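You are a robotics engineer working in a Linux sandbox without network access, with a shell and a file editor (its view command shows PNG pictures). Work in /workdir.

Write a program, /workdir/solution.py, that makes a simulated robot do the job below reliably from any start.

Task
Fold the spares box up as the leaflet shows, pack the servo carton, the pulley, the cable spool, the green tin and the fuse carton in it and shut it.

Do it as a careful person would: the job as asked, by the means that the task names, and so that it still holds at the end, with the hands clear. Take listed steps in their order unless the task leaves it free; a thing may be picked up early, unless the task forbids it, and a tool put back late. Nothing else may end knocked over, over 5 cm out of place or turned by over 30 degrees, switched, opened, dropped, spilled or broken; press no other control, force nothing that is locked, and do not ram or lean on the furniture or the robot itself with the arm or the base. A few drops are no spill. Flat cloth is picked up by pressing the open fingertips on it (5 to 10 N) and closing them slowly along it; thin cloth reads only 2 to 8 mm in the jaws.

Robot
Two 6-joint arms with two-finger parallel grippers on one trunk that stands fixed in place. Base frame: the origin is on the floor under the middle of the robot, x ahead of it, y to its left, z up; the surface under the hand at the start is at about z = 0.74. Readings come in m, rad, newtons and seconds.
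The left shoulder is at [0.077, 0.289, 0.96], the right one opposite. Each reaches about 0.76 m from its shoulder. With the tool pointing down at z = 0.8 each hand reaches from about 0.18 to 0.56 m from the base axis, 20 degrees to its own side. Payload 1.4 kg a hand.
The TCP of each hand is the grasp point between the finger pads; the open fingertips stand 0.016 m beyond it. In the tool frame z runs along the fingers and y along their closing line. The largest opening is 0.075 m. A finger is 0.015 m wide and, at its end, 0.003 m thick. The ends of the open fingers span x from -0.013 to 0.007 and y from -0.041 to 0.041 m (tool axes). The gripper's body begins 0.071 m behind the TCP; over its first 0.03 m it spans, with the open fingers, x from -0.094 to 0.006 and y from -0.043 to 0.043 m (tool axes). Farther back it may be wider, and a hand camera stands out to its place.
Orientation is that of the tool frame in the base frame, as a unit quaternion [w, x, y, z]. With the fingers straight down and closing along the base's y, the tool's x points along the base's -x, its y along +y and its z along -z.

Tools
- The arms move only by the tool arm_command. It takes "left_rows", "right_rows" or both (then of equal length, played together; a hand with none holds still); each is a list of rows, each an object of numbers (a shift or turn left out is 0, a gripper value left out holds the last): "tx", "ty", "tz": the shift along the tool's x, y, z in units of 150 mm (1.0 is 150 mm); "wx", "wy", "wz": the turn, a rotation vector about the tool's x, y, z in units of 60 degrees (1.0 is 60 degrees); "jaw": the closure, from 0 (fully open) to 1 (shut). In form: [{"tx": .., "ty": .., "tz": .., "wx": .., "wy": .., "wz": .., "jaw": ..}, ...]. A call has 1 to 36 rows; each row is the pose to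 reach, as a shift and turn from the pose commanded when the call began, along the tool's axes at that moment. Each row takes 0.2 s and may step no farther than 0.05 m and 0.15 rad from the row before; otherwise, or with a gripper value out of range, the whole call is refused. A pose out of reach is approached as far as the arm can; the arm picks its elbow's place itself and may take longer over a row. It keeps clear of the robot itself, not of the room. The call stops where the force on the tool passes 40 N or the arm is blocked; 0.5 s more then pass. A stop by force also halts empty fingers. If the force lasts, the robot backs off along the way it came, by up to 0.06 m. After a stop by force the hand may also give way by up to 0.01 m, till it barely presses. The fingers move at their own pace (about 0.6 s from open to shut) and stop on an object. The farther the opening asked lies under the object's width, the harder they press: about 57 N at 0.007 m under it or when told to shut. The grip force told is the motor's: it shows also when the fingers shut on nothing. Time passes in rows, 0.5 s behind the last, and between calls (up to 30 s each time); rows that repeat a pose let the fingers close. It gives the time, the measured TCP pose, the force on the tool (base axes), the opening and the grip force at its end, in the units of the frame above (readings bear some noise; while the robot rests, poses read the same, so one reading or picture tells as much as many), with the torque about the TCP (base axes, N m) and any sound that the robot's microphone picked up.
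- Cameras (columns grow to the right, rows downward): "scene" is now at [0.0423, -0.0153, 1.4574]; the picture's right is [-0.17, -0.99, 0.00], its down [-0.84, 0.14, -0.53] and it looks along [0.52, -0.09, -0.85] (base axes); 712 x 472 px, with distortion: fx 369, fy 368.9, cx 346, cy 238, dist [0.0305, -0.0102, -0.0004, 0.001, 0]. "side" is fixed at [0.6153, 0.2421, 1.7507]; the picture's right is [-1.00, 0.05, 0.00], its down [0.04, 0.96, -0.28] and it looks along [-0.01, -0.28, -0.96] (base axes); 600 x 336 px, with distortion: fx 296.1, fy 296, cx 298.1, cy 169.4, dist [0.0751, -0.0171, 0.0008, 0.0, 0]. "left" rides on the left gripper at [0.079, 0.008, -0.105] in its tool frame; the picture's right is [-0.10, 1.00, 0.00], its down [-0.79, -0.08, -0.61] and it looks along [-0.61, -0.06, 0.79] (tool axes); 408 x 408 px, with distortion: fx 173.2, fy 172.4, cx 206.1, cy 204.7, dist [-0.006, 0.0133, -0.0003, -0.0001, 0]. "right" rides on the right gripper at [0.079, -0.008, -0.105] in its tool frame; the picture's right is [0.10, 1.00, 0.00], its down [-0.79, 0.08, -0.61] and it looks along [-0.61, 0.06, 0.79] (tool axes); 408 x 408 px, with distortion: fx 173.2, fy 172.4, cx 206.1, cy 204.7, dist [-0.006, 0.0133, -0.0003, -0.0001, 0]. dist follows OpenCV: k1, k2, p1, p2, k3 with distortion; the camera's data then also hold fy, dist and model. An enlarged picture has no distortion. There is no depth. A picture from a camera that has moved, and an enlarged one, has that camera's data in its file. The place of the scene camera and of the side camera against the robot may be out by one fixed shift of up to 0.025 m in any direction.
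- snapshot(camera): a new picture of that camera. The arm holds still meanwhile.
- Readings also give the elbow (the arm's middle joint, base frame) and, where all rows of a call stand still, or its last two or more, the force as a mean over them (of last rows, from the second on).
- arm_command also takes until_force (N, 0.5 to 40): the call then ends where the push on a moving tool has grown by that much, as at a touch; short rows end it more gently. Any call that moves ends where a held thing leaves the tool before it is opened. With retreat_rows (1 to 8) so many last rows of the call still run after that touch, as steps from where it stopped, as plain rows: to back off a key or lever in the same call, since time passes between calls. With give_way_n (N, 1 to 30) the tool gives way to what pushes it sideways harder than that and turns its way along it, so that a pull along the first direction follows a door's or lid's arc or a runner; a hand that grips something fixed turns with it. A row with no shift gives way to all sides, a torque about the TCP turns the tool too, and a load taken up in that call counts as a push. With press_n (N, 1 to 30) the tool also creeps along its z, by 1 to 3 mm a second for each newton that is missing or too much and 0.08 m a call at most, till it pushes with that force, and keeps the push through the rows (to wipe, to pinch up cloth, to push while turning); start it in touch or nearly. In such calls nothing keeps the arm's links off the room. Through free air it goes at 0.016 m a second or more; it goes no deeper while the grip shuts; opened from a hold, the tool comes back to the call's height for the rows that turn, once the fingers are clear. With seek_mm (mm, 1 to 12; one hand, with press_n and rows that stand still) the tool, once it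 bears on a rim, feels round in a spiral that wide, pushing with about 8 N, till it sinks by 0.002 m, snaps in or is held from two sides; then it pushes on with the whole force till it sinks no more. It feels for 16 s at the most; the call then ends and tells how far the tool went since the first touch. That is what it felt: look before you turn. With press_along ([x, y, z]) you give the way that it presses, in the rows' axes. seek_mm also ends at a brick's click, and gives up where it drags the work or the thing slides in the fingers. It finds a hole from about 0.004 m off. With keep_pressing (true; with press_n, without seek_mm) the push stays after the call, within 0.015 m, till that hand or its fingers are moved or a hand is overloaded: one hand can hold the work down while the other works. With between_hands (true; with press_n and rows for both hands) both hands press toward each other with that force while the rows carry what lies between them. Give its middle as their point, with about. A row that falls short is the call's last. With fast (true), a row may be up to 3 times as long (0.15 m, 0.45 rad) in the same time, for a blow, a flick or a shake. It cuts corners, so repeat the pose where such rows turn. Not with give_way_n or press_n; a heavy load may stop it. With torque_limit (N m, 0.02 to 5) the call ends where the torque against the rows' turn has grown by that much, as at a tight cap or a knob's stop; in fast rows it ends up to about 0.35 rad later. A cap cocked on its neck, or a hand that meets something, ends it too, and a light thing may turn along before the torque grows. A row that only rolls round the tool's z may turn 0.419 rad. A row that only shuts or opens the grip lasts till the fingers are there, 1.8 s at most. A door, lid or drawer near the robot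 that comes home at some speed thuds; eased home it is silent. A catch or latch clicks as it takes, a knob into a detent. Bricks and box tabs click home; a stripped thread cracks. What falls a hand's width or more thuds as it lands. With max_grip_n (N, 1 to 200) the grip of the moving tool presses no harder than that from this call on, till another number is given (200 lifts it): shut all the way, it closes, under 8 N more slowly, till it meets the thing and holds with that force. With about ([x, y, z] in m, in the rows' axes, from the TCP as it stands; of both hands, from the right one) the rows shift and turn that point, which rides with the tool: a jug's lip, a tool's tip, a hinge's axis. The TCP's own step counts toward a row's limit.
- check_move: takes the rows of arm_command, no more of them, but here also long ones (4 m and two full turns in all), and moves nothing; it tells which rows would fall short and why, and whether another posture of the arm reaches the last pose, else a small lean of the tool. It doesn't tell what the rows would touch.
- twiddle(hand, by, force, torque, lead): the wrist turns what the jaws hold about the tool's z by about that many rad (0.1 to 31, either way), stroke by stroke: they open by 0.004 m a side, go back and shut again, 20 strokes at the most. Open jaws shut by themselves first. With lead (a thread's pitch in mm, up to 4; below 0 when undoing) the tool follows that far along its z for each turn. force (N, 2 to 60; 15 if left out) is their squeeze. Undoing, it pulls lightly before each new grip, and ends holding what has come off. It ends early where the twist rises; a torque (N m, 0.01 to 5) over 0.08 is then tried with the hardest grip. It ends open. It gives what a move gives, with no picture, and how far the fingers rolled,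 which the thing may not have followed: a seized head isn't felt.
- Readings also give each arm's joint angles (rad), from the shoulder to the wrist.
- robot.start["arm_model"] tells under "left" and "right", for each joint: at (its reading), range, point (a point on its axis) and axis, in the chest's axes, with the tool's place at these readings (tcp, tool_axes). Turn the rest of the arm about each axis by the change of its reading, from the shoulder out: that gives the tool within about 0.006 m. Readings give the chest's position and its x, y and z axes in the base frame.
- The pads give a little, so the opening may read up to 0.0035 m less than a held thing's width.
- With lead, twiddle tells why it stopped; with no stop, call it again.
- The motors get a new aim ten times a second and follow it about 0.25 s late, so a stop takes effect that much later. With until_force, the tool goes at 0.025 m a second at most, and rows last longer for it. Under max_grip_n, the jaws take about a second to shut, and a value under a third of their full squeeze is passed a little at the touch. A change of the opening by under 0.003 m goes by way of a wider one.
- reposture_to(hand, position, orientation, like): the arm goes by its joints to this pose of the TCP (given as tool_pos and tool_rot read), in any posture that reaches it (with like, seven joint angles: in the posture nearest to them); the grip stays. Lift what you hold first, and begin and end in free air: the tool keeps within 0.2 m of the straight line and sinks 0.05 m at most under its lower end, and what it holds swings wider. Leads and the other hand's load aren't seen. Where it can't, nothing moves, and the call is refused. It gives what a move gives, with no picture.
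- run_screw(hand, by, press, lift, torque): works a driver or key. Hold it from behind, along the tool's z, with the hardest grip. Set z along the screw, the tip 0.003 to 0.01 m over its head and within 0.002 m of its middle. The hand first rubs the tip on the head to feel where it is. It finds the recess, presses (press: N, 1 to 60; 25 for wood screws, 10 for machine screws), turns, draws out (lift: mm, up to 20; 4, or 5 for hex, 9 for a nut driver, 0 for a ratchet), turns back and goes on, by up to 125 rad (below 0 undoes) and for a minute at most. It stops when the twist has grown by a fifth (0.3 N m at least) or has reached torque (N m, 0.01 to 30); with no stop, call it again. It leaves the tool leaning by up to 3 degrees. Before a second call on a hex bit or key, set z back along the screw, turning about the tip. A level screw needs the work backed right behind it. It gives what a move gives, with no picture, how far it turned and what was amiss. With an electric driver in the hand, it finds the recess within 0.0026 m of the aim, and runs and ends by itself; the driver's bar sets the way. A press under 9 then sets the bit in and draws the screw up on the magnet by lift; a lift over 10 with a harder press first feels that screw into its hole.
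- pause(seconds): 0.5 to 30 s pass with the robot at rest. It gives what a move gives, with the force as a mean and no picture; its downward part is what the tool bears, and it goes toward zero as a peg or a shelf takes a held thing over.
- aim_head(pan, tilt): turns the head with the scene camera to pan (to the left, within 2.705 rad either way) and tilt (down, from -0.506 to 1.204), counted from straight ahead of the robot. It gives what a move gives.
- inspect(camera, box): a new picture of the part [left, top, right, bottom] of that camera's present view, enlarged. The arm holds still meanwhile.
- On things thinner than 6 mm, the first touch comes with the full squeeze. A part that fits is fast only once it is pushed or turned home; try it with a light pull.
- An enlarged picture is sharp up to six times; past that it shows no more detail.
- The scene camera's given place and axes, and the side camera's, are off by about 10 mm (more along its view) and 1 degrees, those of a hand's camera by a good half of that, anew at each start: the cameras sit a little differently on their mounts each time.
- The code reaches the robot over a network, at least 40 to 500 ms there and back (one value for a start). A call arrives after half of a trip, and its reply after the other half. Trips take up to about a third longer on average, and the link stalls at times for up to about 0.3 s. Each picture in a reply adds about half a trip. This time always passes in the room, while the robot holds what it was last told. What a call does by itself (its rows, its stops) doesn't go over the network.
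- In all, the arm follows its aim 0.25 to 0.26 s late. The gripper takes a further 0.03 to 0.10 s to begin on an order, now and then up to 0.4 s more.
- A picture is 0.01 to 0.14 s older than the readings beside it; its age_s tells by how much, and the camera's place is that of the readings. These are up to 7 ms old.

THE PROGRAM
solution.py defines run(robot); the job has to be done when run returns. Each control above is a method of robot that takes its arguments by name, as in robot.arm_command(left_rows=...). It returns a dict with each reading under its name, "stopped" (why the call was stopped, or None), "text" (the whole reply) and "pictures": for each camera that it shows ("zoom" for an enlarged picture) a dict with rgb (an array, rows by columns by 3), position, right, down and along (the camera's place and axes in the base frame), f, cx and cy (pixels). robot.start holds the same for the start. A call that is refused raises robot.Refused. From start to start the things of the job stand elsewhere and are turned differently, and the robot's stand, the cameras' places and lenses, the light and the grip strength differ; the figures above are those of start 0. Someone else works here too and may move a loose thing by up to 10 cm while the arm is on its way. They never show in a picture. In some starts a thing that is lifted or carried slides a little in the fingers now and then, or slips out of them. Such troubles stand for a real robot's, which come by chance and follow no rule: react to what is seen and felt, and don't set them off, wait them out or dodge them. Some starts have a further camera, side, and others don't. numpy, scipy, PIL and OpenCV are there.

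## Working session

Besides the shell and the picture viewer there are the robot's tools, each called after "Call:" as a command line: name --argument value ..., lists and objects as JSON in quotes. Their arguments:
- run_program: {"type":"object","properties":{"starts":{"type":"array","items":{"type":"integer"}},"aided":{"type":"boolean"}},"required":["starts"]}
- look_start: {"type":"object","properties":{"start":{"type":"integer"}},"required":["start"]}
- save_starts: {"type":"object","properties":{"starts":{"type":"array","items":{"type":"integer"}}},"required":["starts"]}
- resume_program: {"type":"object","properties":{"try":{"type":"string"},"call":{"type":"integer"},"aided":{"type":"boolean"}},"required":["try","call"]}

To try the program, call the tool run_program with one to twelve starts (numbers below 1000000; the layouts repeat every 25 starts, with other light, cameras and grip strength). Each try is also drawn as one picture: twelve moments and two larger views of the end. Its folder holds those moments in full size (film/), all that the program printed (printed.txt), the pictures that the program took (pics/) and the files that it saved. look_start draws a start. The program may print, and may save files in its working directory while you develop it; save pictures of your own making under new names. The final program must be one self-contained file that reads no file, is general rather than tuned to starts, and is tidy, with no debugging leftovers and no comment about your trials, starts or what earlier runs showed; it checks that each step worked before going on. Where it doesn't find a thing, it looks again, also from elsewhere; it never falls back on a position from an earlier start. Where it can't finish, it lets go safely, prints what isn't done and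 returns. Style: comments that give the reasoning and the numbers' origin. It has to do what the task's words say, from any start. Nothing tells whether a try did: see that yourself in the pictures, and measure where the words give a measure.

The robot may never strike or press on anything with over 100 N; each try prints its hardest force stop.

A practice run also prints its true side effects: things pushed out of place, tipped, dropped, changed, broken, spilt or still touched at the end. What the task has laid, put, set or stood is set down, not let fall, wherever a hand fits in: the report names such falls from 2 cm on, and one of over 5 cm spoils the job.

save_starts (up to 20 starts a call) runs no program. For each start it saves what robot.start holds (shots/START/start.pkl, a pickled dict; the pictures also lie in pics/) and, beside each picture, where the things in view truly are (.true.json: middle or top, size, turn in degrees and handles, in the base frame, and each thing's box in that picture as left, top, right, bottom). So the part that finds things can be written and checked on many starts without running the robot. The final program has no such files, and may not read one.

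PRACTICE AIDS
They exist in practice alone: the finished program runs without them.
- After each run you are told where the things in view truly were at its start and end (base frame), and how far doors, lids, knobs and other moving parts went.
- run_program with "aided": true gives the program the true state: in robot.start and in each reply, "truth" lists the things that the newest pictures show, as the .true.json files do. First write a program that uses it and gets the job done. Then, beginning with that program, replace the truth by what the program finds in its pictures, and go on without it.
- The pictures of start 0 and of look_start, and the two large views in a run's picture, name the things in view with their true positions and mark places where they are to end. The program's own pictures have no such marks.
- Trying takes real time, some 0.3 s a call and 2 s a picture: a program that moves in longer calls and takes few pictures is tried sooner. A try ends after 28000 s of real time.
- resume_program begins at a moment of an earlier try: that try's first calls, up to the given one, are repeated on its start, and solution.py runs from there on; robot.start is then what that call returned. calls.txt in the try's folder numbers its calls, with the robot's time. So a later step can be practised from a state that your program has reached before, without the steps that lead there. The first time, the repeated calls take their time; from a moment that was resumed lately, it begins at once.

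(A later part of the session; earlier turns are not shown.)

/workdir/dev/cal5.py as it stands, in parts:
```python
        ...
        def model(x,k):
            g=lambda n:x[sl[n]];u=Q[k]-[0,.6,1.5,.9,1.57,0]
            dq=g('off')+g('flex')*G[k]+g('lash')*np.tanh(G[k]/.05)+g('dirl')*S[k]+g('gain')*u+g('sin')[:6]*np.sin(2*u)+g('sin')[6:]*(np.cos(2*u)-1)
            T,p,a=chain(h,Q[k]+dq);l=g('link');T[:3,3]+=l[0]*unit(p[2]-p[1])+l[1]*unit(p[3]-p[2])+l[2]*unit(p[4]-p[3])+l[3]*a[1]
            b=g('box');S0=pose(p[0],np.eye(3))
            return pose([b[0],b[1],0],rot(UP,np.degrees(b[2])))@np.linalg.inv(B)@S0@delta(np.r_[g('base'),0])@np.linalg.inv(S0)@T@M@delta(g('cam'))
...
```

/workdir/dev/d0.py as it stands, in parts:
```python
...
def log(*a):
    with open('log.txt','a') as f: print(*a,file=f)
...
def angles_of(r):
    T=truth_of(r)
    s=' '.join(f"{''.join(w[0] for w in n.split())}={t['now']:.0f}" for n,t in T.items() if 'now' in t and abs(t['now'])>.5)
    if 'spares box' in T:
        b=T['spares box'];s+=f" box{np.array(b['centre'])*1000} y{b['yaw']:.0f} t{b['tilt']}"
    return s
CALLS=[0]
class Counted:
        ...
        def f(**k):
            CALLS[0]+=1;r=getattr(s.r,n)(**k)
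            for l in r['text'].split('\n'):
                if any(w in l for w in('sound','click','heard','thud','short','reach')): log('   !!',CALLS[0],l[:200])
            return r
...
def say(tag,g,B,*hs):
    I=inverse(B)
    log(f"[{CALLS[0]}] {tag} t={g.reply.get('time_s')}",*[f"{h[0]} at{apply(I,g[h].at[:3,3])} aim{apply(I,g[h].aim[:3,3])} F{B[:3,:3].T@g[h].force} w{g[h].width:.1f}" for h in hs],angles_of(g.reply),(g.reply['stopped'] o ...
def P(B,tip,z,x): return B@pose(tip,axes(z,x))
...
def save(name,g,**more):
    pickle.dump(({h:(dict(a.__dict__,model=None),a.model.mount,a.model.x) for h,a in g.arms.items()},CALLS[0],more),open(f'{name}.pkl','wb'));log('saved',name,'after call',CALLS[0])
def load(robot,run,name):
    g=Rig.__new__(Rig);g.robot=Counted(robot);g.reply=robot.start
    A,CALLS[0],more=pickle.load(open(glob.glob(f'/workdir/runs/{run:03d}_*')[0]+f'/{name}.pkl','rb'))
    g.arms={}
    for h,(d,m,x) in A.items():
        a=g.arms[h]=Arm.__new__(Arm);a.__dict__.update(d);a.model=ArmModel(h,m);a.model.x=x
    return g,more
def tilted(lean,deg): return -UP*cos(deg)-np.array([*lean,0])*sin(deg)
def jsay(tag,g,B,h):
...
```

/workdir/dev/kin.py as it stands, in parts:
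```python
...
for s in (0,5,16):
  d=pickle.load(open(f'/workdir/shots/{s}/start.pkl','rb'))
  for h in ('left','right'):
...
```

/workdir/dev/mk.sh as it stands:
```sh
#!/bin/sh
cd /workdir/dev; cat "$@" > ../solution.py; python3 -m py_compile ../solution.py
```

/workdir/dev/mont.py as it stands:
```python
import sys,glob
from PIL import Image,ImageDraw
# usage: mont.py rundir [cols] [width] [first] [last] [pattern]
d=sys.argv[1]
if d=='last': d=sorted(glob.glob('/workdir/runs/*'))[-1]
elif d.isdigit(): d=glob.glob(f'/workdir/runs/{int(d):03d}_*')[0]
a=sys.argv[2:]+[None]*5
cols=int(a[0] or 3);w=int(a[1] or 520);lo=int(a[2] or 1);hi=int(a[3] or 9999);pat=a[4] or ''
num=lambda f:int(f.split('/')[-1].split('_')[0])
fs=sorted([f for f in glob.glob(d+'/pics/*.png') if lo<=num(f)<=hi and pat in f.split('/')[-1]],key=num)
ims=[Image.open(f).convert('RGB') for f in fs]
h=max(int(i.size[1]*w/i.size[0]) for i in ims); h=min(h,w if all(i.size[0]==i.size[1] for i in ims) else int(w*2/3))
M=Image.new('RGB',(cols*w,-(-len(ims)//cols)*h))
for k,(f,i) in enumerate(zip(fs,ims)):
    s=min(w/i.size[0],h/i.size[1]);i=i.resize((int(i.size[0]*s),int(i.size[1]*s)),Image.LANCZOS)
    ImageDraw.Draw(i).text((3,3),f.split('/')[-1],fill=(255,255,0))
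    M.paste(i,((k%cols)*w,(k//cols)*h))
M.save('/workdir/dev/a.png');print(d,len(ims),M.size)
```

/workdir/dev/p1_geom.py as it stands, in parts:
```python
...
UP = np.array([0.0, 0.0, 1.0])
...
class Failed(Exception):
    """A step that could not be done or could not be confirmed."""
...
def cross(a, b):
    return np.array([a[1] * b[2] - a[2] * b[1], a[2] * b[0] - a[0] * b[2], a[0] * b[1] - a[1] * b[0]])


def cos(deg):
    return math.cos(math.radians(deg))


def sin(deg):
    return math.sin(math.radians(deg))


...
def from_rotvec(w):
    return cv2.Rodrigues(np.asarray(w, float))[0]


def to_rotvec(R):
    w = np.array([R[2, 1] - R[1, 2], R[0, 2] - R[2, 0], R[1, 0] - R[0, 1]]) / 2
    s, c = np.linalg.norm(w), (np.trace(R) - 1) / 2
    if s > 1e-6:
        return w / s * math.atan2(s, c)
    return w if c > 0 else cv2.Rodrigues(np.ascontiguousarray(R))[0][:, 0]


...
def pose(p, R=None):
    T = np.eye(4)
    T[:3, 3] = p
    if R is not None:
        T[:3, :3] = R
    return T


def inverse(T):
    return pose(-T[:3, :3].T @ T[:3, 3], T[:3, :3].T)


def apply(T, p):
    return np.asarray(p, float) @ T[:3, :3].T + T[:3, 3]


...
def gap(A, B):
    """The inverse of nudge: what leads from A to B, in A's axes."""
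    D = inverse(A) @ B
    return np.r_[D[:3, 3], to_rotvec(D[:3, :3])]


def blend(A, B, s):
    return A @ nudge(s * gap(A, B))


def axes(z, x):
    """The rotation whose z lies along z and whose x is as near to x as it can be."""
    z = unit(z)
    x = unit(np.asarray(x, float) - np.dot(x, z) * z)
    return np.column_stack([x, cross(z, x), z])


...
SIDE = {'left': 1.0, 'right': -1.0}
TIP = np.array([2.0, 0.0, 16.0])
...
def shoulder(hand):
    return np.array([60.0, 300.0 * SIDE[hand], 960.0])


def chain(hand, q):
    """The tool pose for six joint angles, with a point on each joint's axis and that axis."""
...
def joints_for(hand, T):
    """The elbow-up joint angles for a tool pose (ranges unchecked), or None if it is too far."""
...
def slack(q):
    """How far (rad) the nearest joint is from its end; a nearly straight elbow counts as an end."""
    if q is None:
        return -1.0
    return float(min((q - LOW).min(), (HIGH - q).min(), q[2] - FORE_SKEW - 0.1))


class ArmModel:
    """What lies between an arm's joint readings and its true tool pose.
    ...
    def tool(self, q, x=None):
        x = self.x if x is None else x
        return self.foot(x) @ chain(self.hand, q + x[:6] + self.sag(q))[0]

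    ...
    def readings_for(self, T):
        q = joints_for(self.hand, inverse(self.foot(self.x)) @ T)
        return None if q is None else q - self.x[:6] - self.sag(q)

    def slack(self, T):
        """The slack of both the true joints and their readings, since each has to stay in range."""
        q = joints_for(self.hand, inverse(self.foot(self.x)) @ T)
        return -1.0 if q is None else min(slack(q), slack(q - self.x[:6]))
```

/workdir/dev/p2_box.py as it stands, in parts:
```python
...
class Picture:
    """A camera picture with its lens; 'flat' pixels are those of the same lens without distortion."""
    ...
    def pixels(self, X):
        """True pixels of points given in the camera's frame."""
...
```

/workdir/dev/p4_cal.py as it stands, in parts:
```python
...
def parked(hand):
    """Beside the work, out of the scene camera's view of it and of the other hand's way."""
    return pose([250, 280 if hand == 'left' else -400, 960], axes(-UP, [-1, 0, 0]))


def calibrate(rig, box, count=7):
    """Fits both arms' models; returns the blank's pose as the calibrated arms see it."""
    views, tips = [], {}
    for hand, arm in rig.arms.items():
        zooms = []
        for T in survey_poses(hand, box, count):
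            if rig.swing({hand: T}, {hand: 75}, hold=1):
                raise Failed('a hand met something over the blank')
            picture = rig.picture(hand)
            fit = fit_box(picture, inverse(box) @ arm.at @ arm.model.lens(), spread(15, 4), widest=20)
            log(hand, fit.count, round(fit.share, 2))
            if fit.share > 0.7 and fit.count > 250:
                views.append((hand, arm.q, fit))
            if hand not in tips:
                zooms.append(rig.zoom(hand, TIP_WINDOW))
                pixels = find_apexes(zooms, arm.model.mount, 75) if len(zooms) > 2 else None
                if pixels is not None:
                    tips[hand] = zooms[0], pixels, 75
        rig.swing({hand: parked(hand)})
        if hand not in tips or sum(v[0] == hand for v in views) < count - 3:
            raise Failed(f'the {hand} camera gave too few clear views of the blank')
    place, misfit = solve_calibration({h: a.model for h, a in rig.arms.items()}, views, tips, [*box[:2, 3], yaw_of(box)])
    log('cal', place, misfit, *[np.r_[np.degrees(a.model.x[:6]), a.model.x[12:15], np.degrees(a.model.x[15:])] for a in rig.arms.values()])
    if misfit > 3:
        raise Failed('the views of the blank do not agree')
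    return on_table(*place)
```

Call:
resume_program --try "009_start16" --call 39 --aided true

```text
start 16: the program ran to its end; ended at 115 s after 35 calls; force stops 0; side effects: spares box is still touched; picture: runs/014_start16/film.png
truly, at the start (base frame, m): spares box middle [0.343, 0.111, 0.741], turned -84.0 degrees; servo carton middle [0.406, 0.399, 0.757], turned 139.0 degrees; spares box inside top [0.345, 0.112, 0.743], turned -84.0 degrees; pulley middle [0.334, 0.469, 0.756], turned 139.0 degrees; cable spool middle [0.473, 0.474, 0.756], turned 139.0 degrees; green tin middle [0.412, 0.559, 0.756], turned 139.0 degrees; fuse carton middle [0.526, 0.551, 0.755], turned 139.0 degrees; spares box right front ear middle [0.257, -0.033, 0.741], turned to -0.0 degrees (shut 90.0, open 0.0); spares box front wall middle [0.244, 0.1, 0.741], turned to -0.0 degrees (shut 90.0, open 0.0); spares box wall top middle [0.219, 0.098, 0.741], turned to -0.0 degrees (shut 90.0, open 0.0); spares box inner wall middle [0.193, 0.095, 0.741], turned to -0.0 degrees (shut 90.0, open 0.0); spares box right side middle [0.358, -0.022, 0.741], turned to 0.0 degrees (shut 90.0, open 0.0); spares tray middle [0.432, 0.503, 0.746], turned 139.0 degrees; spares box left side middle [0.328, 0.245, 0.741], turned to 0.0 degrees (shut 90.0, open 0.0); spares box right back ear middle [0.456, -0.011, 0.741], turned to 0.0 degrees (shut 90.0, open 0.0); spares box back wall middle [0.442, 0.122, 0.741], turned to -0.0 degrees (shut 90.0, open 0.0)
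truly, at the end (base frame, m): spares box middle [0.343, 0.112, 0.741], turned -84.0 degrees; servo carton middle [0.406, 0.399, 0.757], turned 139.0 degrees; spares box inside top [0.345, 0.112, 0.743], turned -84.0 degrees; pulley middle [0.334, 0.469, 0.756], turned 139.0 degrees; cable spool middle [0.473, 0.474, 0.756], turned 139.0 degrees; green tin middle [0.412, 0.559, 0.756], turned 139.0 degrees; fuse carton middle [0.526, 0.551, 0.755], turned 139.0 degrees; spares box right side middle [0.358, -0.022, 0.742], turned to 0.9 degrees (shut 90.0, open 0.0); spares box left side middle [0.328, 0.245, 0.741], turned to 0.1 degrees (shut 90.0, open 0.0); spares box back wall middle [0.442, 0.122, 0.741], turned to 0.1 degrees (shut 90.0, open 0.0); spares box right back ear middle [0.456, -0.011, 0.742], turned to 0.0 degrees (shut 90.0, open 0.0); spares box front wall middle [0.244, 0.101, 0.741], turned to 0.0 degrees (shut 90.0, open 0.0); spares box right front ear middle [0.256, -0.033, 0.742], turned to -0.0 degrees (shut 90.0, open 0.0); spares box left back ear middle [0.426, 0.255, 0.742], turned to 0.1 degrees (shut 90.0, open 0.0); spares box wall top middle [0.219, 0.098, 0.742], turned to -0.0 degrees (shut 90.0, open 0.0); spares box left front ear middle [0.227, 0.234, 0.742], turned to 0.0 degrees (shut 90.0, open 0.0)
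truly, parts that move: spares box right front ear turns from 90 (shut) to 0 (open) degrees: -0 at the start, -0 to -0 on the way, -0 at the end; spares box front wall turns from 90 (shut) to 0 (open) degrees: -0 at the start, -0 to -0 on the way, 0 at the end; spares box wall top turns from 90 (shut) to 0 (open) degrees: -0 at the start, -0 to -0 on the way, -0 at the end; spares box inner wall turns from 90 (shut) to 0 (open) degrees: -0 at the start, -0 to -0 on the way, -0 at the end; spares box right side turns from 90 (shut) to 0 (open) degrees: 0 at the start, 0 to 3.4 on the way, 0.9 at the end; spares box left side turns from 90 (shut) to 0 (open) degrees: 0 at the start, 0 to 0.1 on the way, 0.1 at the end; spares box right back ear turns from 90 (shut) to 0 (open) degrees: 0 at the start, 0 to 0 on the way, 0 at the end; spares box back wall turns from 90 (shut) to 0 (open) degrees: -0 at the start, -0 to 0.1 on the way, 0.1 at the end
```

```bash
cd /workdir; cat $(ls -d runs/* | tail -1)/log.txt; python3 dev/mont.py last 4 390 50 999 zoom
```

```text
45 --- lean 15 push 30 tip [165.1   2.3   3.2] aim [165.1  -0.1  -2. ] F [0.8 0.4 3.2]  box[343. 111. 741.] y-84 t0
46 pushed tip [160.    1.    2.6] aim [146.6  -0.1  -2. ] F [ 3.5 -0.   3.7]  box[343. 111. 741.] y-84 t0
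47 pushed tip [154.3   0.5   3. ] aim [136.6  -0.1  -2. ] F [ 3.8 -1.2  4.1]  box[343. 111. 741.] y-84 t0
48 pushed tip [153.    0.6   3. ] aim [126.6  -0.1  -2. ] F [ 5.9 -0.7  3.8]  box[343. 111. 741.] y-84 t0
50 z4 tip [152.9   0.6   3.4] aim [126.6  -0.1   4. ] F [5.4 0.5 0.8]  box[343. 111. 741.] y-84 t0
51 z8 tip [152.9   0.8   4.3] aim [126.6  -0.1   8. ] F [ 5.6 -0.2 -0.5] rs=1 box[343. 111. 741.] y-84 t0
52 z12 tip [153.    0.9   4.8] aim [126.6  -0.1  12. ] F [ 4.   3.5 -1.5] rs=1 box[343. 111. 741.] y-84 t0
54 z16 tip [152.8   0.7   5.9] aim [126.6  -0.1  16. ] F [ 4.5 -1.  -0.6] rs=3 box[343. 111. 741.] y-84 t0
55 z22 tip [133.5  -2.3  17.3] aim [126.6  -0.1  22. ] F [-0.4  0.2 -1.1] rs=1 box[343. 111. 741.] y-84 t0
57 z30 tip [130.4  -0.4  24.8] aim [126.6  -0.1  30. ] F [-0.7  2.  -1.3] rs=1 box[343. 111. 741.] y-84 t0
59 off tip [170.1  -0.8  22.7] aim [170.1  -0.1  25. ] F [-1.3  1.8  0.2] rs=1 box[343. 111. 741.] y-84 t0
60 --- lean 35 push 30 tip [165.   -0.2   4.2] aim [165.   -0.1  -2. ] F [ 0.5 -1.4  4.1] rs=1 box[343. 111. 741.] y-84 t0
61 pushed tip [153.6   0.3   4.1] aim [146.5  -0.1  -2. ] F [ 3.5 -0.   4.6] rs=1 box[343. 111. 741.] y-84 t0
62 pushed tip [152.7   0.4   4.7] aim [136.5  -0.1  -2. ] F [6.3 0.8 5.5] rs=1 box[343. 111. 741.] y-84 t0
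63 pushed tip [151.9   0.3   4.3] aim [126.5  -0.1  -2. ] F [ 8.7 -1.3  7.5] rs=1 box[343. 111. 741.] y-84 t0
65 z4 tip [151.9   0.3   4.8] aim [126.5  -0.1   4. ] F [9.5 0.  5.6] rs=1 box[343. 111. 741.] y-84 t0
66 z8 tip [152.1   0.4   5. ] aim [126.5  -0.1   8. ] F [ 6.5 -1.1  3.4] rs=1 box[343. 112. 741.] y-84 t0
67 z12 tip [152.4   0.9   5.6] aim [126.5  -0.1  12. ] F [ 5.6  1.3 -1.6] rs=1 box[343. 112. 741.] y-84 t0
69 z16 tip [152.4   0.6   5.4] aim [126.5  -0.1  16. ] F [ 5.6  0.3 -0.7] rs=1 box[343. 112. 741.] y-84 t0
70 z22 tip [152.2   0.7   7.4] aim [126.5  -0.1  22. ] F [ 5.7  0.3 -1.6] rs=3 box[343. 112. 741.] y-84 t0
72 z30 tip [131.8  -2.1  24.1] aim [126.5  -0.1  30. ] F [-0.9  0.5  0.1] rs=1 box[343. 112. 741.] y-84 t0
74 off tip [169.3  -0.4  21.7] aim [170.   -0.1  25. ] F [-1.4  1.8 -0.9] rs=1 box[343. 112. 741.] y-84 t0
/workdir/runs/014_start16 8 (1560, 780)
```

View /workdir/dev/a.png

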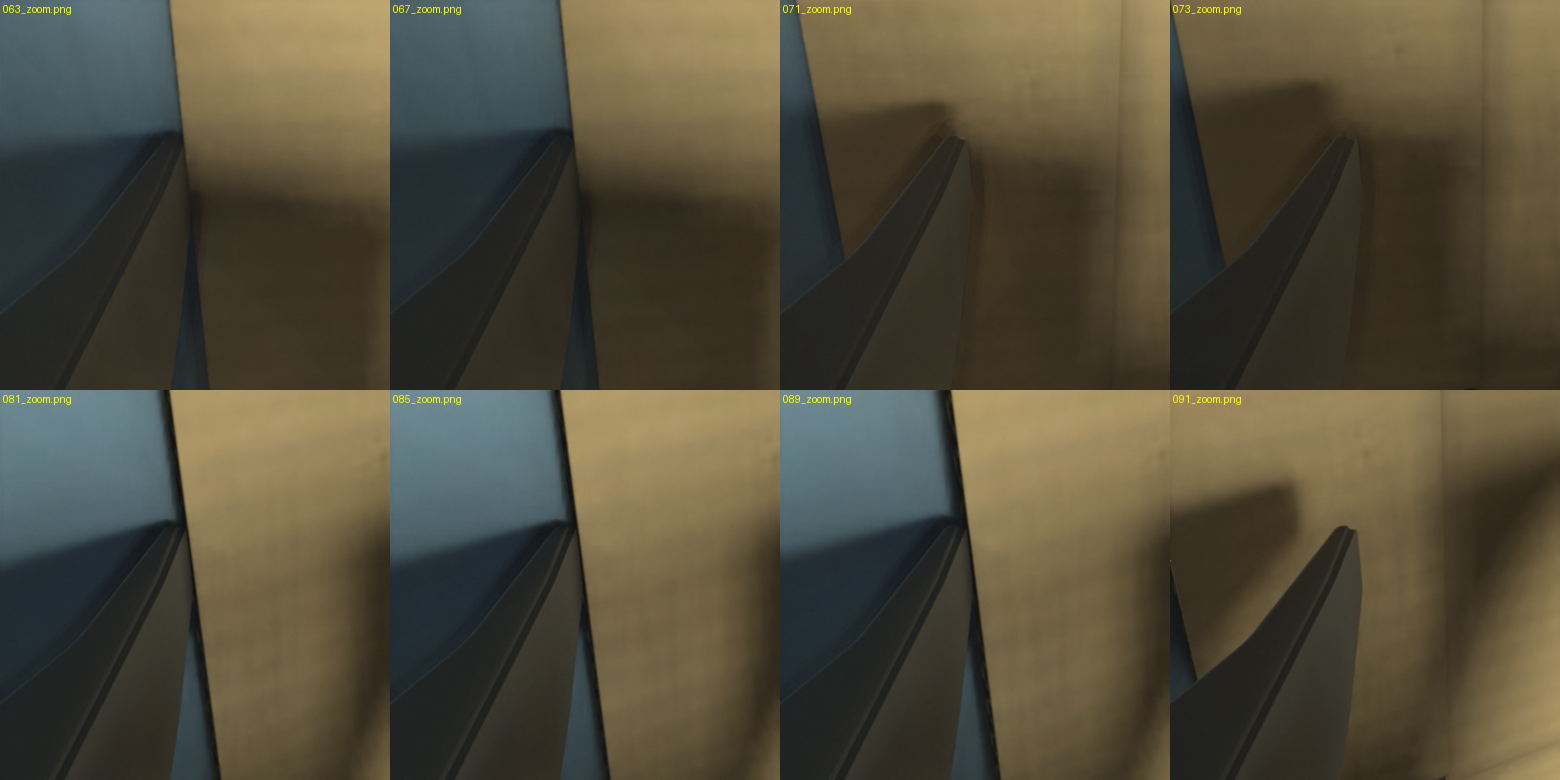

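```bash
cd /workdir/dev; cat > p3_rig.py <<'EOF'

# ---------------------------------------------------------------- moving

def from_quaternion(w, x, y, z):
    v = np.array([x, y, z]) * math.copysign(1.0, w)
    s = np.linalg.norm(v)
    return from_rotvec(v / max(s, 1e-9) * 2 * math.atan2(s, abs(w)))


def to_quaternion(R):
    w = to_rotvec(R)
    angle = np.linalg.norm(w)
    return [math.cos(angle / 2), *map(float, w / max(angle, 1e-9) * math.sin(angle / 2))]


def joint_path(hand, A, B, floor=None, legs=8):
    """Poses from A to B with the joints moving evenly, raised where the tips would sink under 'floor'."""
    a, b = joints_for(hand, A), joints_for(hand, B)
    if a is None or b is None:
        return [blend(A, B, s) for s in np.arange(1, legs + 1) / legs]
    path = [chain(hand, a + s * (b - a))[0] for s in np.arange(1, legs + 1) / legs]
    for T in path[:-1]:
        T[2, 3] = max(T[2, 3], min(A[2, 3], B[2, 3]) if floor is None else floor)
    return path


class Key:
    """A state of a hand: its true tool pose, its opening, and the force (N) and torque (N mm, about
    the tool's origin) that it is to put on the work, in base axes."""

    def __init__(self, T, jaw=None, force=(0, 0, 0), torque=(0, 0, 0), at=None):
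        self.T, self.jaw = T, jaw
        self.load = np.r_[force, np.add(torque, 0 if at is None else cross(at - T[:3, 3], force))].astype(float)

    def towards(self, other, s):
        load = self.load + s * (other.load - self.load)
        return Key(blend(self.T, other.T, s), self.jaw + s * (other.jaw - self.jaw), load[:3], load[3:])


class Arm:
    """One arm's state. 'key' is what was last asked of it and 'sent' the pose that the controller
    holds for that. The joints are springs, so a load is asked for by sending each joint that much
    further; 'trim' is a further joint offset that makes up for friction."""

    STIFFNESS = np.array([80.0, 80.0, 80.0, 10.0, 10.0, 10.0]) * 1000

    def __init__(self, hand, start):
        self.hand = hand
        self.read(start)
        self.model = ArmModel(hand, inverse(self.told) @ Picture(start['pictures'][hand]).told)
        self.sent, self.trim, self.key = self.told, np.zeros(6), Key(self.at, self.width)

    def read(self, reply):
        h = self.hand
        self.told = pose(np.array(reply[h + '_tool_pos']) * 1000, from_quaternion(*reply[h + '_tool_rot'])) @ pose(TIP)
        q = joints_for(h, self.told)
        self.q = np.delete(reply[h + '_joint angles'], 2) if q is None else q
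        self.force = np.array(reply.get(h + '_mean force', reply[h + '_ft_force']))
        self.torque = np.array(reply[h + '_wrist_torque']) * 1000
        self.width = reply[h + '_grip_width'] * 1000

    @property
    def at(self):
        return self.model.tool(self.q)

    def order(self, key):
        """The pose to send for a key."""
        q = self.model.readings_for(key.T)
        if q is not None:
            T, p, a = chain(self.hand, q)
            q = q + self.trim + (np.cross(a, T[:3, 3] - p) @ key.load[:3] + a @ key.load[3:]) / self.STIFFNESS
        if min(slack(q), self.model.slack(key.T)) < 0:
            raise Failed(f'the {self.hand} arm cannot reach {np.round(key.T[:3, 3])}')
        return chain(self.hand, q)[0]


class Rig:
    """The robot, moved in true (calibrated) coordinates."""

    def __init__(self, robot):
        self.robot = robot
        self.arms = {hand: Arm(hand, robot.start) for hand in SIDE}
        self.reply = robot.start

    def __getitem__(self, hand):
        return self.arms[hand]

    def take(self, reply):
        self.reply = reply
        for arm in self.arms.values():
            arm.read(reply)
        return reply['stopped']

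    def pause(self, seconds=0.5):
        self.take(self.robot.pause(seconds=seconds))

    def picture(self, camera):
        return Picture(self.robot.snapshot(camera=camera)['pictures'][camera])

    def zoom(self, camera, box):
        return Picture(self.robot.inspect(camera=camera, box=[int(v) for v in box])['pictures']['zoom'])

    def play(self, paths, step=20.0, turn=7.0, hold=0, **options):
        """Runs the hands through their lists of keys or poses (hand -> list, equally long) together.

        Each leg is cut into rows of at most step mm and turn degrees, and within the controller's
        own limit for a row (50 mm, 0.15 rad). Returns why it stopped, or None.
        """
        last = {h: (self[h].sent, self[h].key) for h in paths}
        rows = {h: [] for h in paths}
        for keys in zip(*paths.values()):
            keys, n = {h: k if isinstance(k, Key) else Key(k) for h, k in zip(paths, keys)}, 1
            for h, key in keys.items():
                sent, before = last[h]
                key = keys[h] = Key(key.T, before.jaw if key.jaw is None else key.jaw, key.load[:3], key.load[3:])
                for d, mm, deg in ((gap(before.T, key.T), step, turn), (gap(sent, self[h].order(key)), 42.0, 7.5)):
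                    n = max(n, math.ceil(max(np.linalg.norm(d[:3]) / mm, math.degrees(np.linalg.norm(d[3:])) / deg) - 1e-3))
            for h, key in keys.items():
                between = [last[h][1].towards(key, s) for s in np.arange(1, n + 1) / n]
                rows[h] += [(self[h].order(k), k) for k in between]
                last[h] = rows[h][-1]
        return self.send({h: r + r[-1:] * hold for h, r in rows.items()}, **options)

    def send(self, rows, **options):
        for i in range(0, len(next(iter(rows.values()))), 36):
            part, args = {h: r[i:i + 36] for h, r in rows.items()}, {}
            for h, r in part.items():
                tcp = pose(-TIP)
                steps = [np.r_[gap(self[h].sent @ tcp, T @ tcp) / np.repeat([150.0, math.pi / 3], 3), np.clip(1 - key.jaw / 75, 0, 1)]
                         for T, key in r]
                args[h + '_rows'] = [dict(zip(('tx', 'ty', 'tz', 'wx', 'wy', 'wz', 'jaw'), map(float, s))) for s in steps]
            stopped = self.take(self.robot.arm_command(**args, **options))
            if stopped:
                # After a stop the controller holds both hands about where they are.
                for arm in self.arms.values():
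                    arm.sent, arm.trim, arm.key = arm.told, np.zeros(6), Key(arm.at, arm.key.jaw)
                return stopped
            for h, r in part.items():
                self[h].sent, self[h].key = r[-1]
        return None

    def move(self, hand, *keys, **options):
        return self.play({hand: keys}, **options)

    def swing(self, goals, jaw=None, floor=None, **options):
        """Takes hands (hand -> pose) through free air by their joints, no lower than 'floor'."""
        paths = {}
        for hand, T in goals.items():
            self[hand].trim = np.zeros(6)
            paths[hand] = [Key(X, jaw) for X in joint_path(hand, self[hand].key.T, T, floor)]
        return self.play(paths, step=40.0, turn=7.5, **options)

    def grip(self, hand, jaw, rows=3, **options):
        key = self[hand].key
        return self.send({hand: [(self[hand].sent, Key(key.T, jaw, key.load[:3], key.load[3:]))] * rows}, **options)

    def jump(self, hand, T):
        """Goes by the joints to a pose in free air; the controller's pose is known exactly after it."""
        arm = self[hand]
        arm.trim, key = np.zeros(6), Key(T, arm.key.jaw)
        sent = arm.order(key)
        stopped = self.take(self.robot.reposture_to(hand=hand, position=[float(v) / 1000 for v in apply(sent, -TIP)],
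                                                    orientation=to_quaternion(sent[:3, :3])))
        arm.sent, arm.key = (arm.told, Key(arm.at, key.jaw)) if stopped else (sent, key)
        return stopped
EOF
sed -i 's/rig.swing({hand: T}, {hand: 75}, hold=1)/rig.swing({hand: T}, 75, hold=1)/' p4_cal.py
python3 - <<'EOF'
s=open('/workdir/dev/d0.py').read()
s=s.replace("g[h].aim","g[h].key.T").replace("a.aim","a.key.T")
s=s.replace("dict(a.__dict__,model=None)","dict(a.__dict__,model=None,key=(a.key.T,a.key.jaw,a.key.load))")
s=s.replace("a.model.x=x\n","a.model.x=x\n        k=d.get('key');a.key=Key(k[0],k[1],k[2][:3],k[2][3:]) if k else Key(a.at,d['jaw'])\n")
s+='''
KD=[]
_take=Rig.take
def take2(s,r):
    o=_take(s,r)
    return o
_send=Rig.send
def send2(s,rows,**k):
    o=_send(s,rows,**k)
    if not o:
        for h in rows: a=s[h];KD.append((h,joints_for(h,a.sent),a.q,a.force,a.torque))
        pickle.dump(KD,open('kd.pkl','wb'))
    return o
Rig.send=send2
'''
open('/workdir/dev/d0.py','w').write(s)
EOF
cat > e2.py <<'EOF'
def run(robot):
    g,m=load(robot,9,'cal');B=m['B']
    h='left';g.jump(h,parked(h));s=-1
    def H(t,w,jaw,f=0,dz=0,xi=104,tq=0):   # inner tip at xi, lean t toward the middle, opening w
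        u=np.array([s*cos(t),0,sin(t)]);p=np.array([s*xi,0,5+dz])
        return Key(P(B,p+u*w/2,tilted([-s,0],t),[0,-1,0]),jaw,-f*UP,B[:3,:3]@[0,-s*tq,0],at=apply(B,p))
    def V():
        r=g.robot.inspect(camera=h,box=[140,150,280,290]);g.reply=dict(g.reply,truth=r['truth'])
    def S(tag):
        T=inverse(B)@g[h].at;w=g[h].width
        log(CALLS[0],tag,'in',apply(T,[0,s*w/2,0]),'out',apply(T,[0,-s*w/2,0]),'w',w,'F',B[:3,:3].T@g[h].force,'Tq',B[:3,:3].T@g[h].torque,angles_of(g.reply),g.reply['stopped'] or '')
    g.swing({h:H(-3,62,62,dz=25).T},62);g.move(h,H(-3,62,62,dz=0),step=6);S('near')
    g.move(h,H(-3,62,62,10),H(-3,62,62,22),hold=2);S('down');V()
    g.move(h,H(-3,52,0,22),hold=6,max_grip_n=14);S('grip');V()
    for t in (0,3,6,10,15,20,30):
        g.move(h,H(t,52,0,22),turn=1.5);S(f't{t}')
        if t in (6,15,30):V()
    save('a',g,B=B)
    g.grip(h,75);V();S('open')
    g.pause(5);V();S('later')
EOF
./mk.sh p1_geom.py p2_box.py p3_rig.py p4_cal.py d0.py e2.py
```

```text
(no output)
```

Call:
resume_program --try "009_start16" --call 39 --aided true

```text
start 16: the program ran to its end; ended at 98 s after 21 calls; force stops 0; side effects: spares box is still touched; picture: runs/015_start16/film.png
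truly, at the start (base frame, m): spares box middle [0.343, 0.111, 0.741], turned -84.0 degrees; servo carton middle [0.406, 0.399, 0.757], turned 139.0 degrees; spares box inside top [0.345, 0.112, 0.743], turned -84.0 degrees; pulley middle [0.334, 0.469, 0.756], turned 139.0 degrees; cable spool middle [0.473, 0.474, 0.756], turned 139.0 degrees; green tin middle [0.412, 0.559, 0.756], turned 139.0 degrees; fuse carton middle [0.526, 0.551, 0.755], turned 139.0 degrees; spares box right front ear middle [0.257, -0.033, 0.741], turned to -0.0 degrees (shut 90.0, open 0.0); spares box front wall middle [0.244, 0.1, 0.741], turned to -0.0 degrees (shut 90.0, open 0.0); spares box wall top middle [0.219, 0.098, 0.741], turned to -0.0 degrees (shut 90.0, open 0.0); spares box inner wall middle [0.193, 0.095, 0.741], turned to -0.0 degrees (shut 90.0, open 0.0); spares box right side middle [0.358, -0.022, 0.741], turned to 0.0 degrees (shut 90.0, open 0.0); spares tray middle [0.432, 0.503, 0.746], turned 139.0 degrees; spares box left side middle [0.328, 0.245, 0.741], turned to 0.0 degrees (shut 90.0, open 0.0); spares box right back ear middle [0.456, -0.011, 0.741], turned to 0.0 degrees (shut 90.0, open 0.0); spares box back wall middle [0.442, 0.122, 0.741], turned to -0.0 degrees (shut 90.0, open 0.0)
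truly, at the end (base frame, m): spares box middle [0.343, 0.12, 0.741], turned -84.0 degrees; servo carton middle [0.406, 0.399, 0.757], turned 139.0 degrees; spares box inside top [0.345, 0.12, 0.743], turned -84.0 degrees; pulley middle [0.334, 0.469, 0.756], turned 139.0 degrees; cable spool middle [0.473, 0.474, 0.756], turned 139.0 degrees; green tin middle [0.412, 0.559, 0.756], turned 139.0 degrees; fuse carton middle [0.526, 0.551, 0.755], turned 139.0 degrees; spares box left side middle [0.329, 0.254, 0.744], turned to 5.4 degrees (shut 90.0, open 0.0); spares box left back ear middle [0.427, 0.263, 0.744], turned to 0.1 degrees (shut 90.0, open 0.0); spares box left front ear middle [0.228, 0.243, 0.744], turned to 0.0 degrees (shut 90.0, open 0.0); spares box back wall middle [0.442, 0.13, 0.741], turned to 0.1 degrees (shut 90.0, open 0.0); spares box front wall middle [0.244, 0.11, 0.742], turned to 0.2 degrees (shut 90.0, open 0.0); spares box wall top middle [0.218, 0.107, 0.742], turned to -0.0 degrees (shut 90.0, open 0.0); spares box left lid wing middle [0.525, 0.264, 0.742], turned to 0.1 degrees (shut 90.0, open 0.0); spares box inner wall middle [0.193, 0.105, 0.742], turned to -0.0 degrees (shut 90.0, open 0.0); spares box lid middle [0.535, 0.14, 0.742], turned to -0.1 degrees (shut 90.0, open 0.0)
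truly, parts that move: spares box right front ear turns from 90 (shut) to 0 (open) degrees: -0 at the start, -0 to -0 on the way, -0 at the end; spares box front wall turns from 90 (shut) to 0 (open) degrees: -0 at the start, -0 to 0.2 on the way, 0.2 at the end; spares box wall top turns from 90 (shut) to 0 (open) degrees: -0 at the start, -0 to -0 on the way, -0 at the end; spares box inner wall turns from 90 (shut) to 0 (open) degrees: -0 at the start, -0 to -0 on the way, -0 at the end; spares box right side turns from 90 (shut) to 0 (open) degrees: 0 at the start, 0 to 0 on the way, 0 at the end; spares box left side turns from 90 (shut) to 0 (open) degrees: 0 at the start, 0 to 20.1 on the way, 5.4 at the end; spares box right back ear turns from 90 (shut) to 0 (open) degrees: 0 at the start, 0 to 0 on the way, 0 at the end; spares box back wall turns from 90 (shut) to 0 (open) degrees: -0 at the start, -0 to 0.1 on the way, 0.1 at the end
```

```bash
cd /workdir; cat $(ls -d runs/* | tail -1)/log.txt; python3 dev/mont.py last 4 390 50 999 zoom
```

```text
42 near in [-104.2    1.9    6.7] out [-165.9    1.9    3.8] w 61.800000000000004 F [-0.7 -0.2  0.9] Tq [-7.6 21.  40. ]  box[343. 111. 741.] y-84 t0 
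43 down in [-106.5    2.     3.9] out [-168.2    1.9    1.7] w 61.699999999999996 F [ 2.   0.4 20.6] Tq [-148.1 -234.4   20. ]  box[343. 111. 741.] y-84 t0 
45 grip in [-107.4    1.5    4. ] out [-158.2    1.5    2. ] w 50.8 F [-0.5 -0.2 20.8] Tq [ -90.7 -432.4   10. ]  box[343. 114. 741.] y-84 t0 
47 t0 in [-107.2    1.6    4. ] out [-157.9    1.6    4.1] w 50.7 F [-1.9  0.5 21.5] Tq [-105.5 -732.7   60. ] ls=3 box[343. 114. 741.] y-84 t0 
48 t3 in [-107.1    1.5    3.9] out [-157.6    1.6    6.6] w 50.5 F [-0.7  0.2 23.6] Tq [ -43.6 -719.8   50. ] ls=6 box[343. 114. 741.] y-84 t0 
49 t6 in [-107.1    1.3    4.4] out [-157.2    1.4    9.3] w 50.3 F [-2.2 -0.7 21.3] Tq [ -65.3 -646.8   50. ] ls=10 box[343. 114. 741.] y-84 t0 
51 t10 in [-106.7    1.4    4.3] out [-156.3    1.3   12.6] w 50.3 F [-2.2  0.3 19.8] Tq [ -27.9 -671.3   10. ] ls=14 box[343. 114. 741.] y-84 t0 
52 t15 in [-106.4    1.8    4.4] out [-154.4    1.6   16.9] w 49.6 F [-2.4  0.8 22. ] Tq [ -23.3 -631.6   20. ] ls=20 box[343. 114. 741.] y-84 t0 
54 t20 in [-108.6    2.5    4.5] out [-139.     2.2   14.9] w 32.099999999999994 F [-0.3 -0.8 18.5] Tq [ -21.3 -269.3  100. ] ls=5 box[343. 115. 741.] y-84 t0 
55 t30 in [-113.2    3.9    4.5] out [-113.2    3.9    4.5] w 0.0 F [ 1.  -1.1 17.2] Tq [-104.6   52.5   10. ] ls=5 box[343. 120. 741.] y-84 t0 
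saved a after call 56
58 open in [-110.8    3.5    4. ] out [-171.7    4.    45.1] w 73.5 F [-2.6  0.6 21.5] Tq [  -0.1 -432.9   20. ] ls=5 box[343. 120. 741.] y-84 t0 
60 later in [-110.6    3.5    4. ] out [-171.7    4.1   45.1] w 73.6 F [-2.3  0.6 23. ] Tq [ -31.1 -439.4   50. ] ls=5 box[343. 120. 741.] y-84 t0 
/workdir/runs/015_start16 7 (1560, 780)
```

View /workdir/dev/a.png

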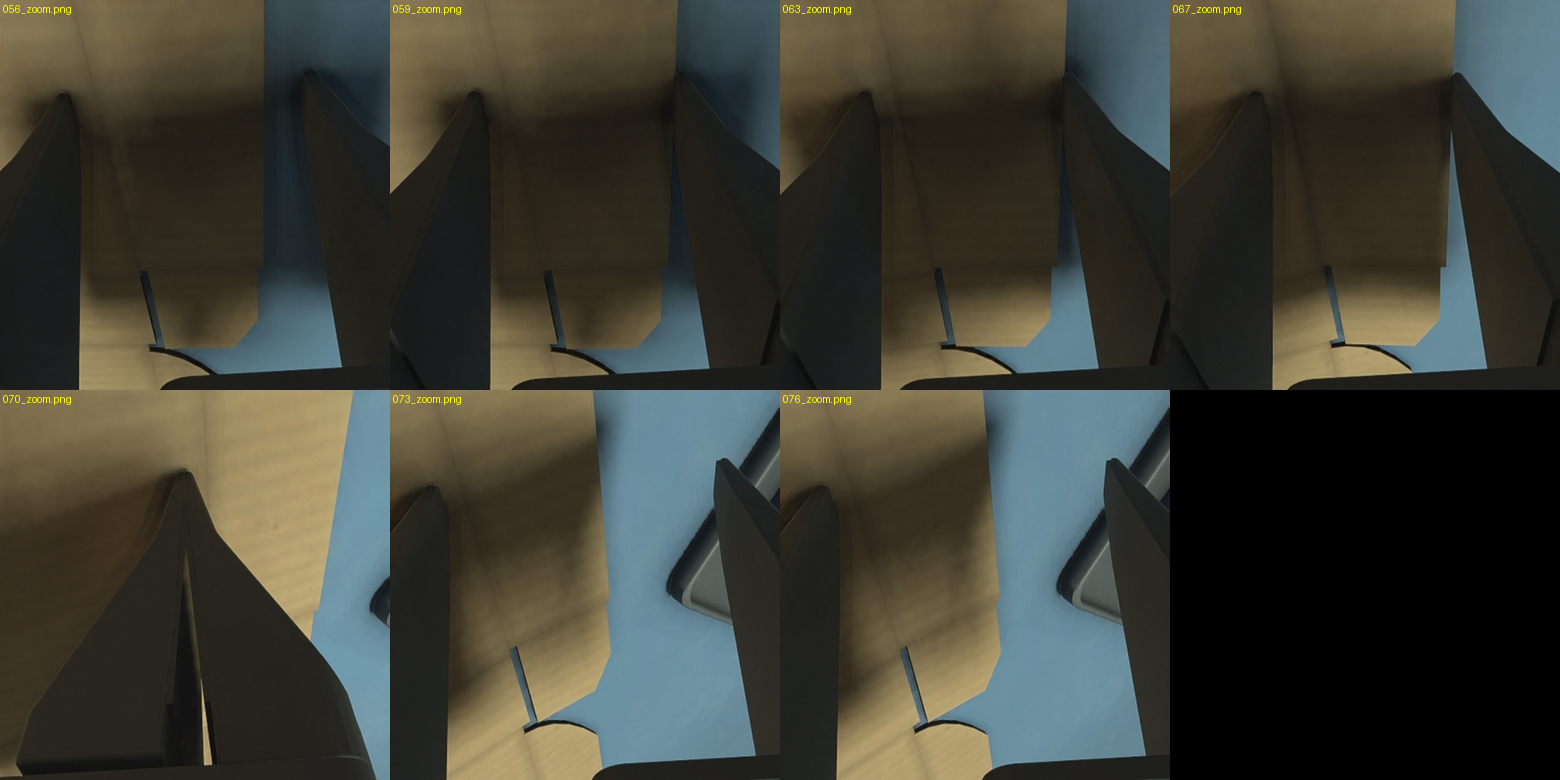

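```bash
cd /workdir
cat dev/top.py; cat > dev/t6.py <<'EOF'
for f in('p1_geom','p2_box'):exec(open('/workdir/dev/'+f+'.py').read())
import pickle,json,glob,sys
ims=[]
for s in map(int,sys.argv[1:]):
    d=pickle.load(open(f'/workdir/shots/{s}/start.pkl','rb'))
    S=3.;X,Y=np.meshgrid(1050-np.arange(360)*S,600-np.arange(400)*S,indexing='ij');Pn=np.stack([X,Y,X*0+740],-1);out=np.zeros((360,400,3),'u1')
    for c in('side','scene'):
        if c not in d['pictures']:continue
        p=Picture(d['pictures'][c]);uv=p.pixels(apply(inverse(p.told),Pn)).astype('f4')
        im=cv2.remap(p.rgb,uv[...,0],uv[...,1],cv2.INTER_LINEAR);f=im.astype(int)
        good=(np.abs(f[...,0]-f[...,2])>.12*(f[...,0]+f[...,2]))|(out.sum(2)==0);out[good]=im[good]
    px=lambda x,y:(int((600-y)/S),int((1050-x)/S))
    for v in range(0,1001,200):cv2.line(out,px(v,600),px(v,-600),(255,255,255),1) if v in(0,) else cv2.line(out,px(v,10),px(v,-10),(255,255,255),1)
    for h in SIDE:cv2.circle(out,px(*shoulder(h)[:2]),4,(255,0,0),-1)
    cv2.circle(out,px(350,0),3,(0,255,0),-1)
    cv2.putText(out,str(s),(5,20),0,.7,(255,255,0),2);ims.append(out)
while len(ims)%4:ims.append(ims[0]*0)
cv2.imwrite('/workdir/dev/a.png',np.vstack([np.hstack(ims[i:i+4]) for i in range(0,len(ims),4)])[...,::-1])
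EOF
python3 dev/t6.py 0 1 2 4 6 10 21 24 5 9 14 16
```

```text
import pickle,numpy as np,cv2,json,glob
from PIL import Image
def proj(p,W):
    D=W-p['position'];z=D@p['along'];x=D@p['right']/z;y=D@p['down']/z
    k=p.get('dist',np.zeros(5));r2=x*x+y*y;g=1+k[0]*r2+k[1]*r2*r2
    return (x*g)*p['f']+p['cx'],(y*g)*p.get('fy',p['f'])+p['cy'],(z>0)&(r2<2)
S=250
M=np.zeros((5*275,5*375,3),np.uint8)
for s in range(25):
    d=pickle.load(open(f'shots/{s}/start.pkl','rb'))
    Y,X=np.meshgrid(0.75-np.arange(375)/S,1.05-np.arange(275)/S)
    W=np.stack([X,Y,X*0+0.74],-1);best=np.zeros(X.shape)-1e9;out=np.zeros(X.shape+(3,),np.uint8)
    for c in ('side','scene','left','right'):
        p=d['pictures'][c];u,v,ok=proj(p,W);h,w=p['rgb'].shape[:2];ok&=(u>0)&(u<w-1)&(v>0)&(v<h-1)
        r=cv2.remap(p['rgb'],u.astype('f4'),v.astype('f4'),cv2.INTER_LINEAR)
        f=r.astype(float);sc=np.abs(f[...,0]-f[...,2])/(f.sum(-1)+60)+{'side':.05,'scene':.05,'left':0,'right':0}[c];sc[~ok]=-1e9
        sc=cv2.blur(np.maximum(sc,-1),(7,7))
        m=(sc>best)&ok;out[m]=r[m];best[m]=sc[m]
    px=lambda x,y:(int((0.75-y)*S),int((1.05-x)*S))
    for y in (-.3,.3):
        cv2.circle(out,px(.06,y),4,(255,0,0),-1);cv2.circle(out,px(.06,y),int(.5*S),(255,255,255),1)
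    cv2.putText(out,str(s),(5,25),0,0.8,(255,255,0),2)
    M[(s//5)*275:(s//5+1)*275,(s%5)*375:(s%5+1)*375]=out
Image.fromarray(M).save('dev/a.png')
```

View /workdir/dev/a.png

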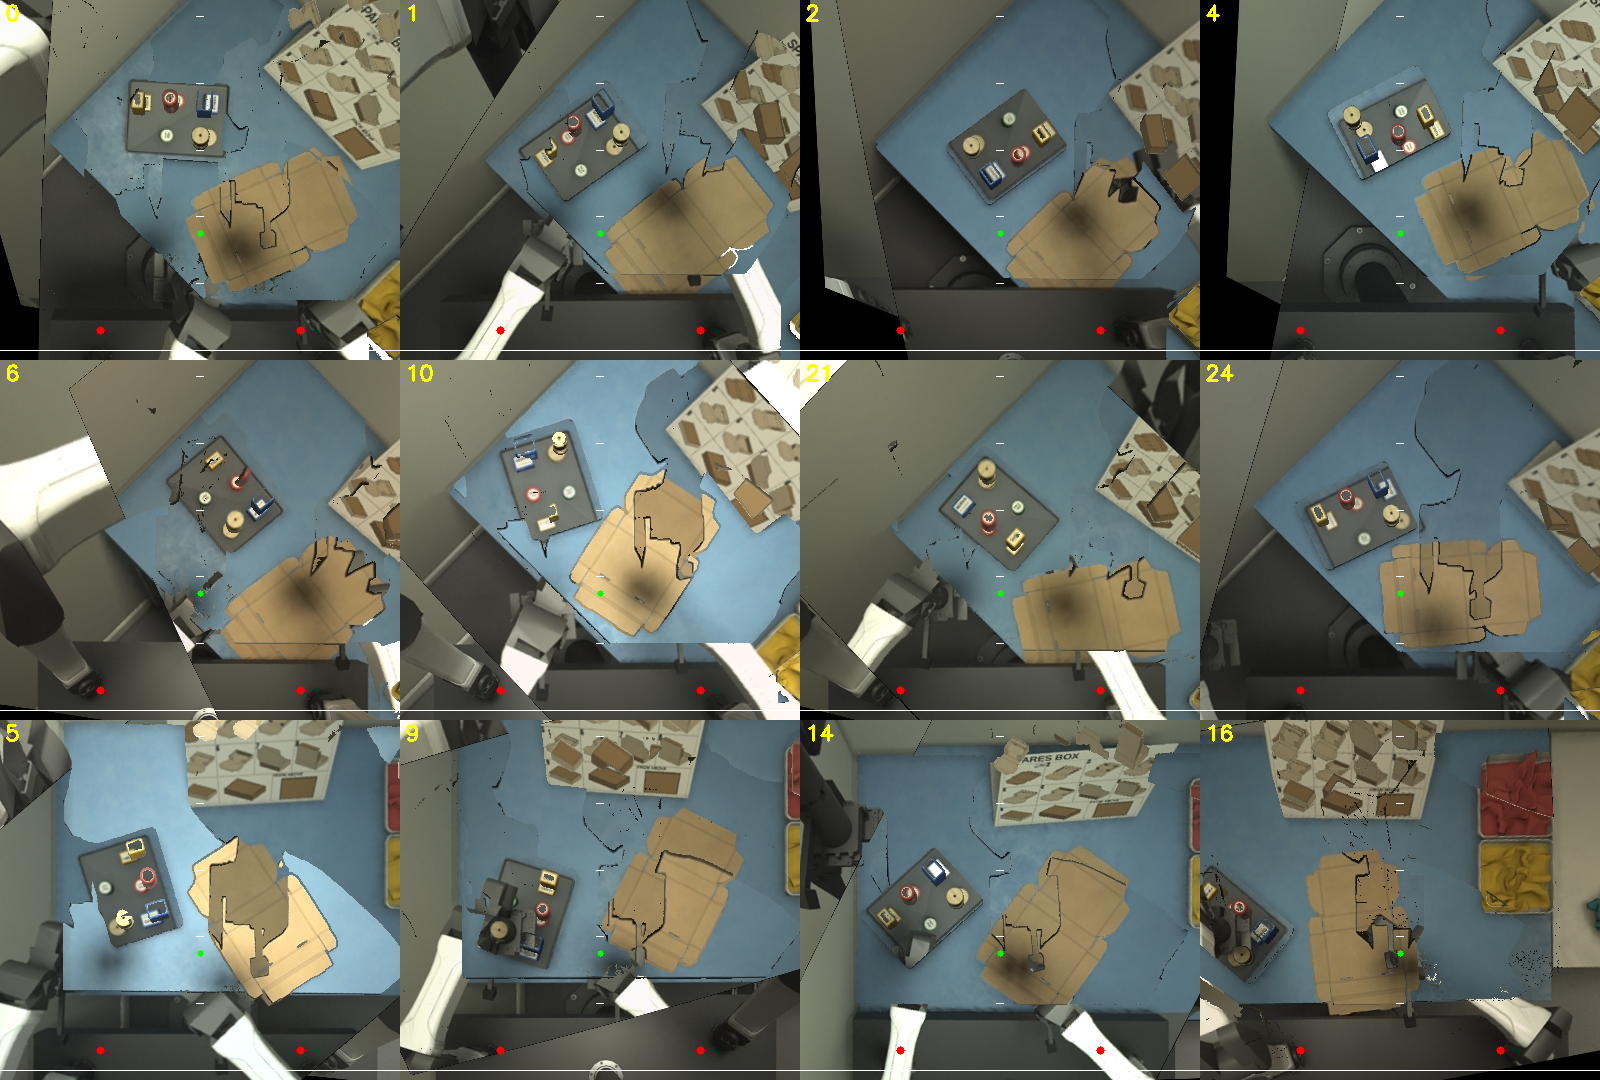

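```bash
cd /workdir/dev; cat > e2.py <<'EOF'
def run(robot):
    g,m=load(robot,9,'cal');B=m['B']
    h='left';g.jump(h,parked(h));s=-1;D=22
    def H(t,w,jaw=None,f=20,dz=0,xi=111.5-D,tq=0):   # inner tip at xi, lean t toward the middle, opening w
        u=np.array([s*cos(t),0,sin(t)]);p=np.array([s*xi,0,4.5+dz])
        return Key(P(B,p+u*w/2,tilted([-s,0],t),[0,-1,0]),w if jaw is None else jaw,-f*UP,B[:3,:3]@[0,-s*tq,0],at=apply(B,p))
    def V():
        r=g.robot.inspect(camera=h,box=[130,130,290,290]);g.reply=dict(g.reply,truth=r['truth'])
    def S(tag):
        T=inverse(B)@g[h].at;w=g[h].width
        log(CALLS[0],tag,'in',apply(T,[0,s*w/2,0]),'out',apply(T,[0,-s*w/2,0]),'w %.1f'%w,'F',B[:3,:3].T@g[h].force,'Tq',B[:3,:3].T@g[h].torque,angles_of(g.reply),g.reply['stopped'] or '')
    def span(t): return D*cos(t)+math.sqrt(45**2-(D*sin(t))**2)
    g.swing({h:H(-2,75,dz=25).T},75);g.move(h,H(-2,75,f=0),step=6);S('near')
    g.move(h,H(-2,75,f=10),H(-2,75),hold=1);S('down');V()
    g.move(h,H(-2,span(0),span(0)-5),hold=3,max_grip_n=14);S('grip')
    g.move(h,*[H(t,span(t),span(t)-5) for t in (2,6,10,14,18)]);S('t18');V()
    g.move(h,H(18,75),H(0,75),hold=1);S('rest');V()
    for w in (60,50,40,30,24):
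        g.move(h,H(0,w,w-2),step=3,hold=1);S(f'w{w}')
    V()
    g.move(h,H(0,75),hold=1);S('rest')
    for t in (10,20):
        g.move(h,H(t,24,20),step=5,hold=2);S(f't{t}');V()
        g.move(h,H(t,60),hold=1);S('rest')
    g.pause(10);S('later')
    save('a',g,B=B)
EOF
./mk.sh p1_geom.py p2_box.py p3_rig.py p4_cal.py d0.py e2.py
```

```text
(no output)
```

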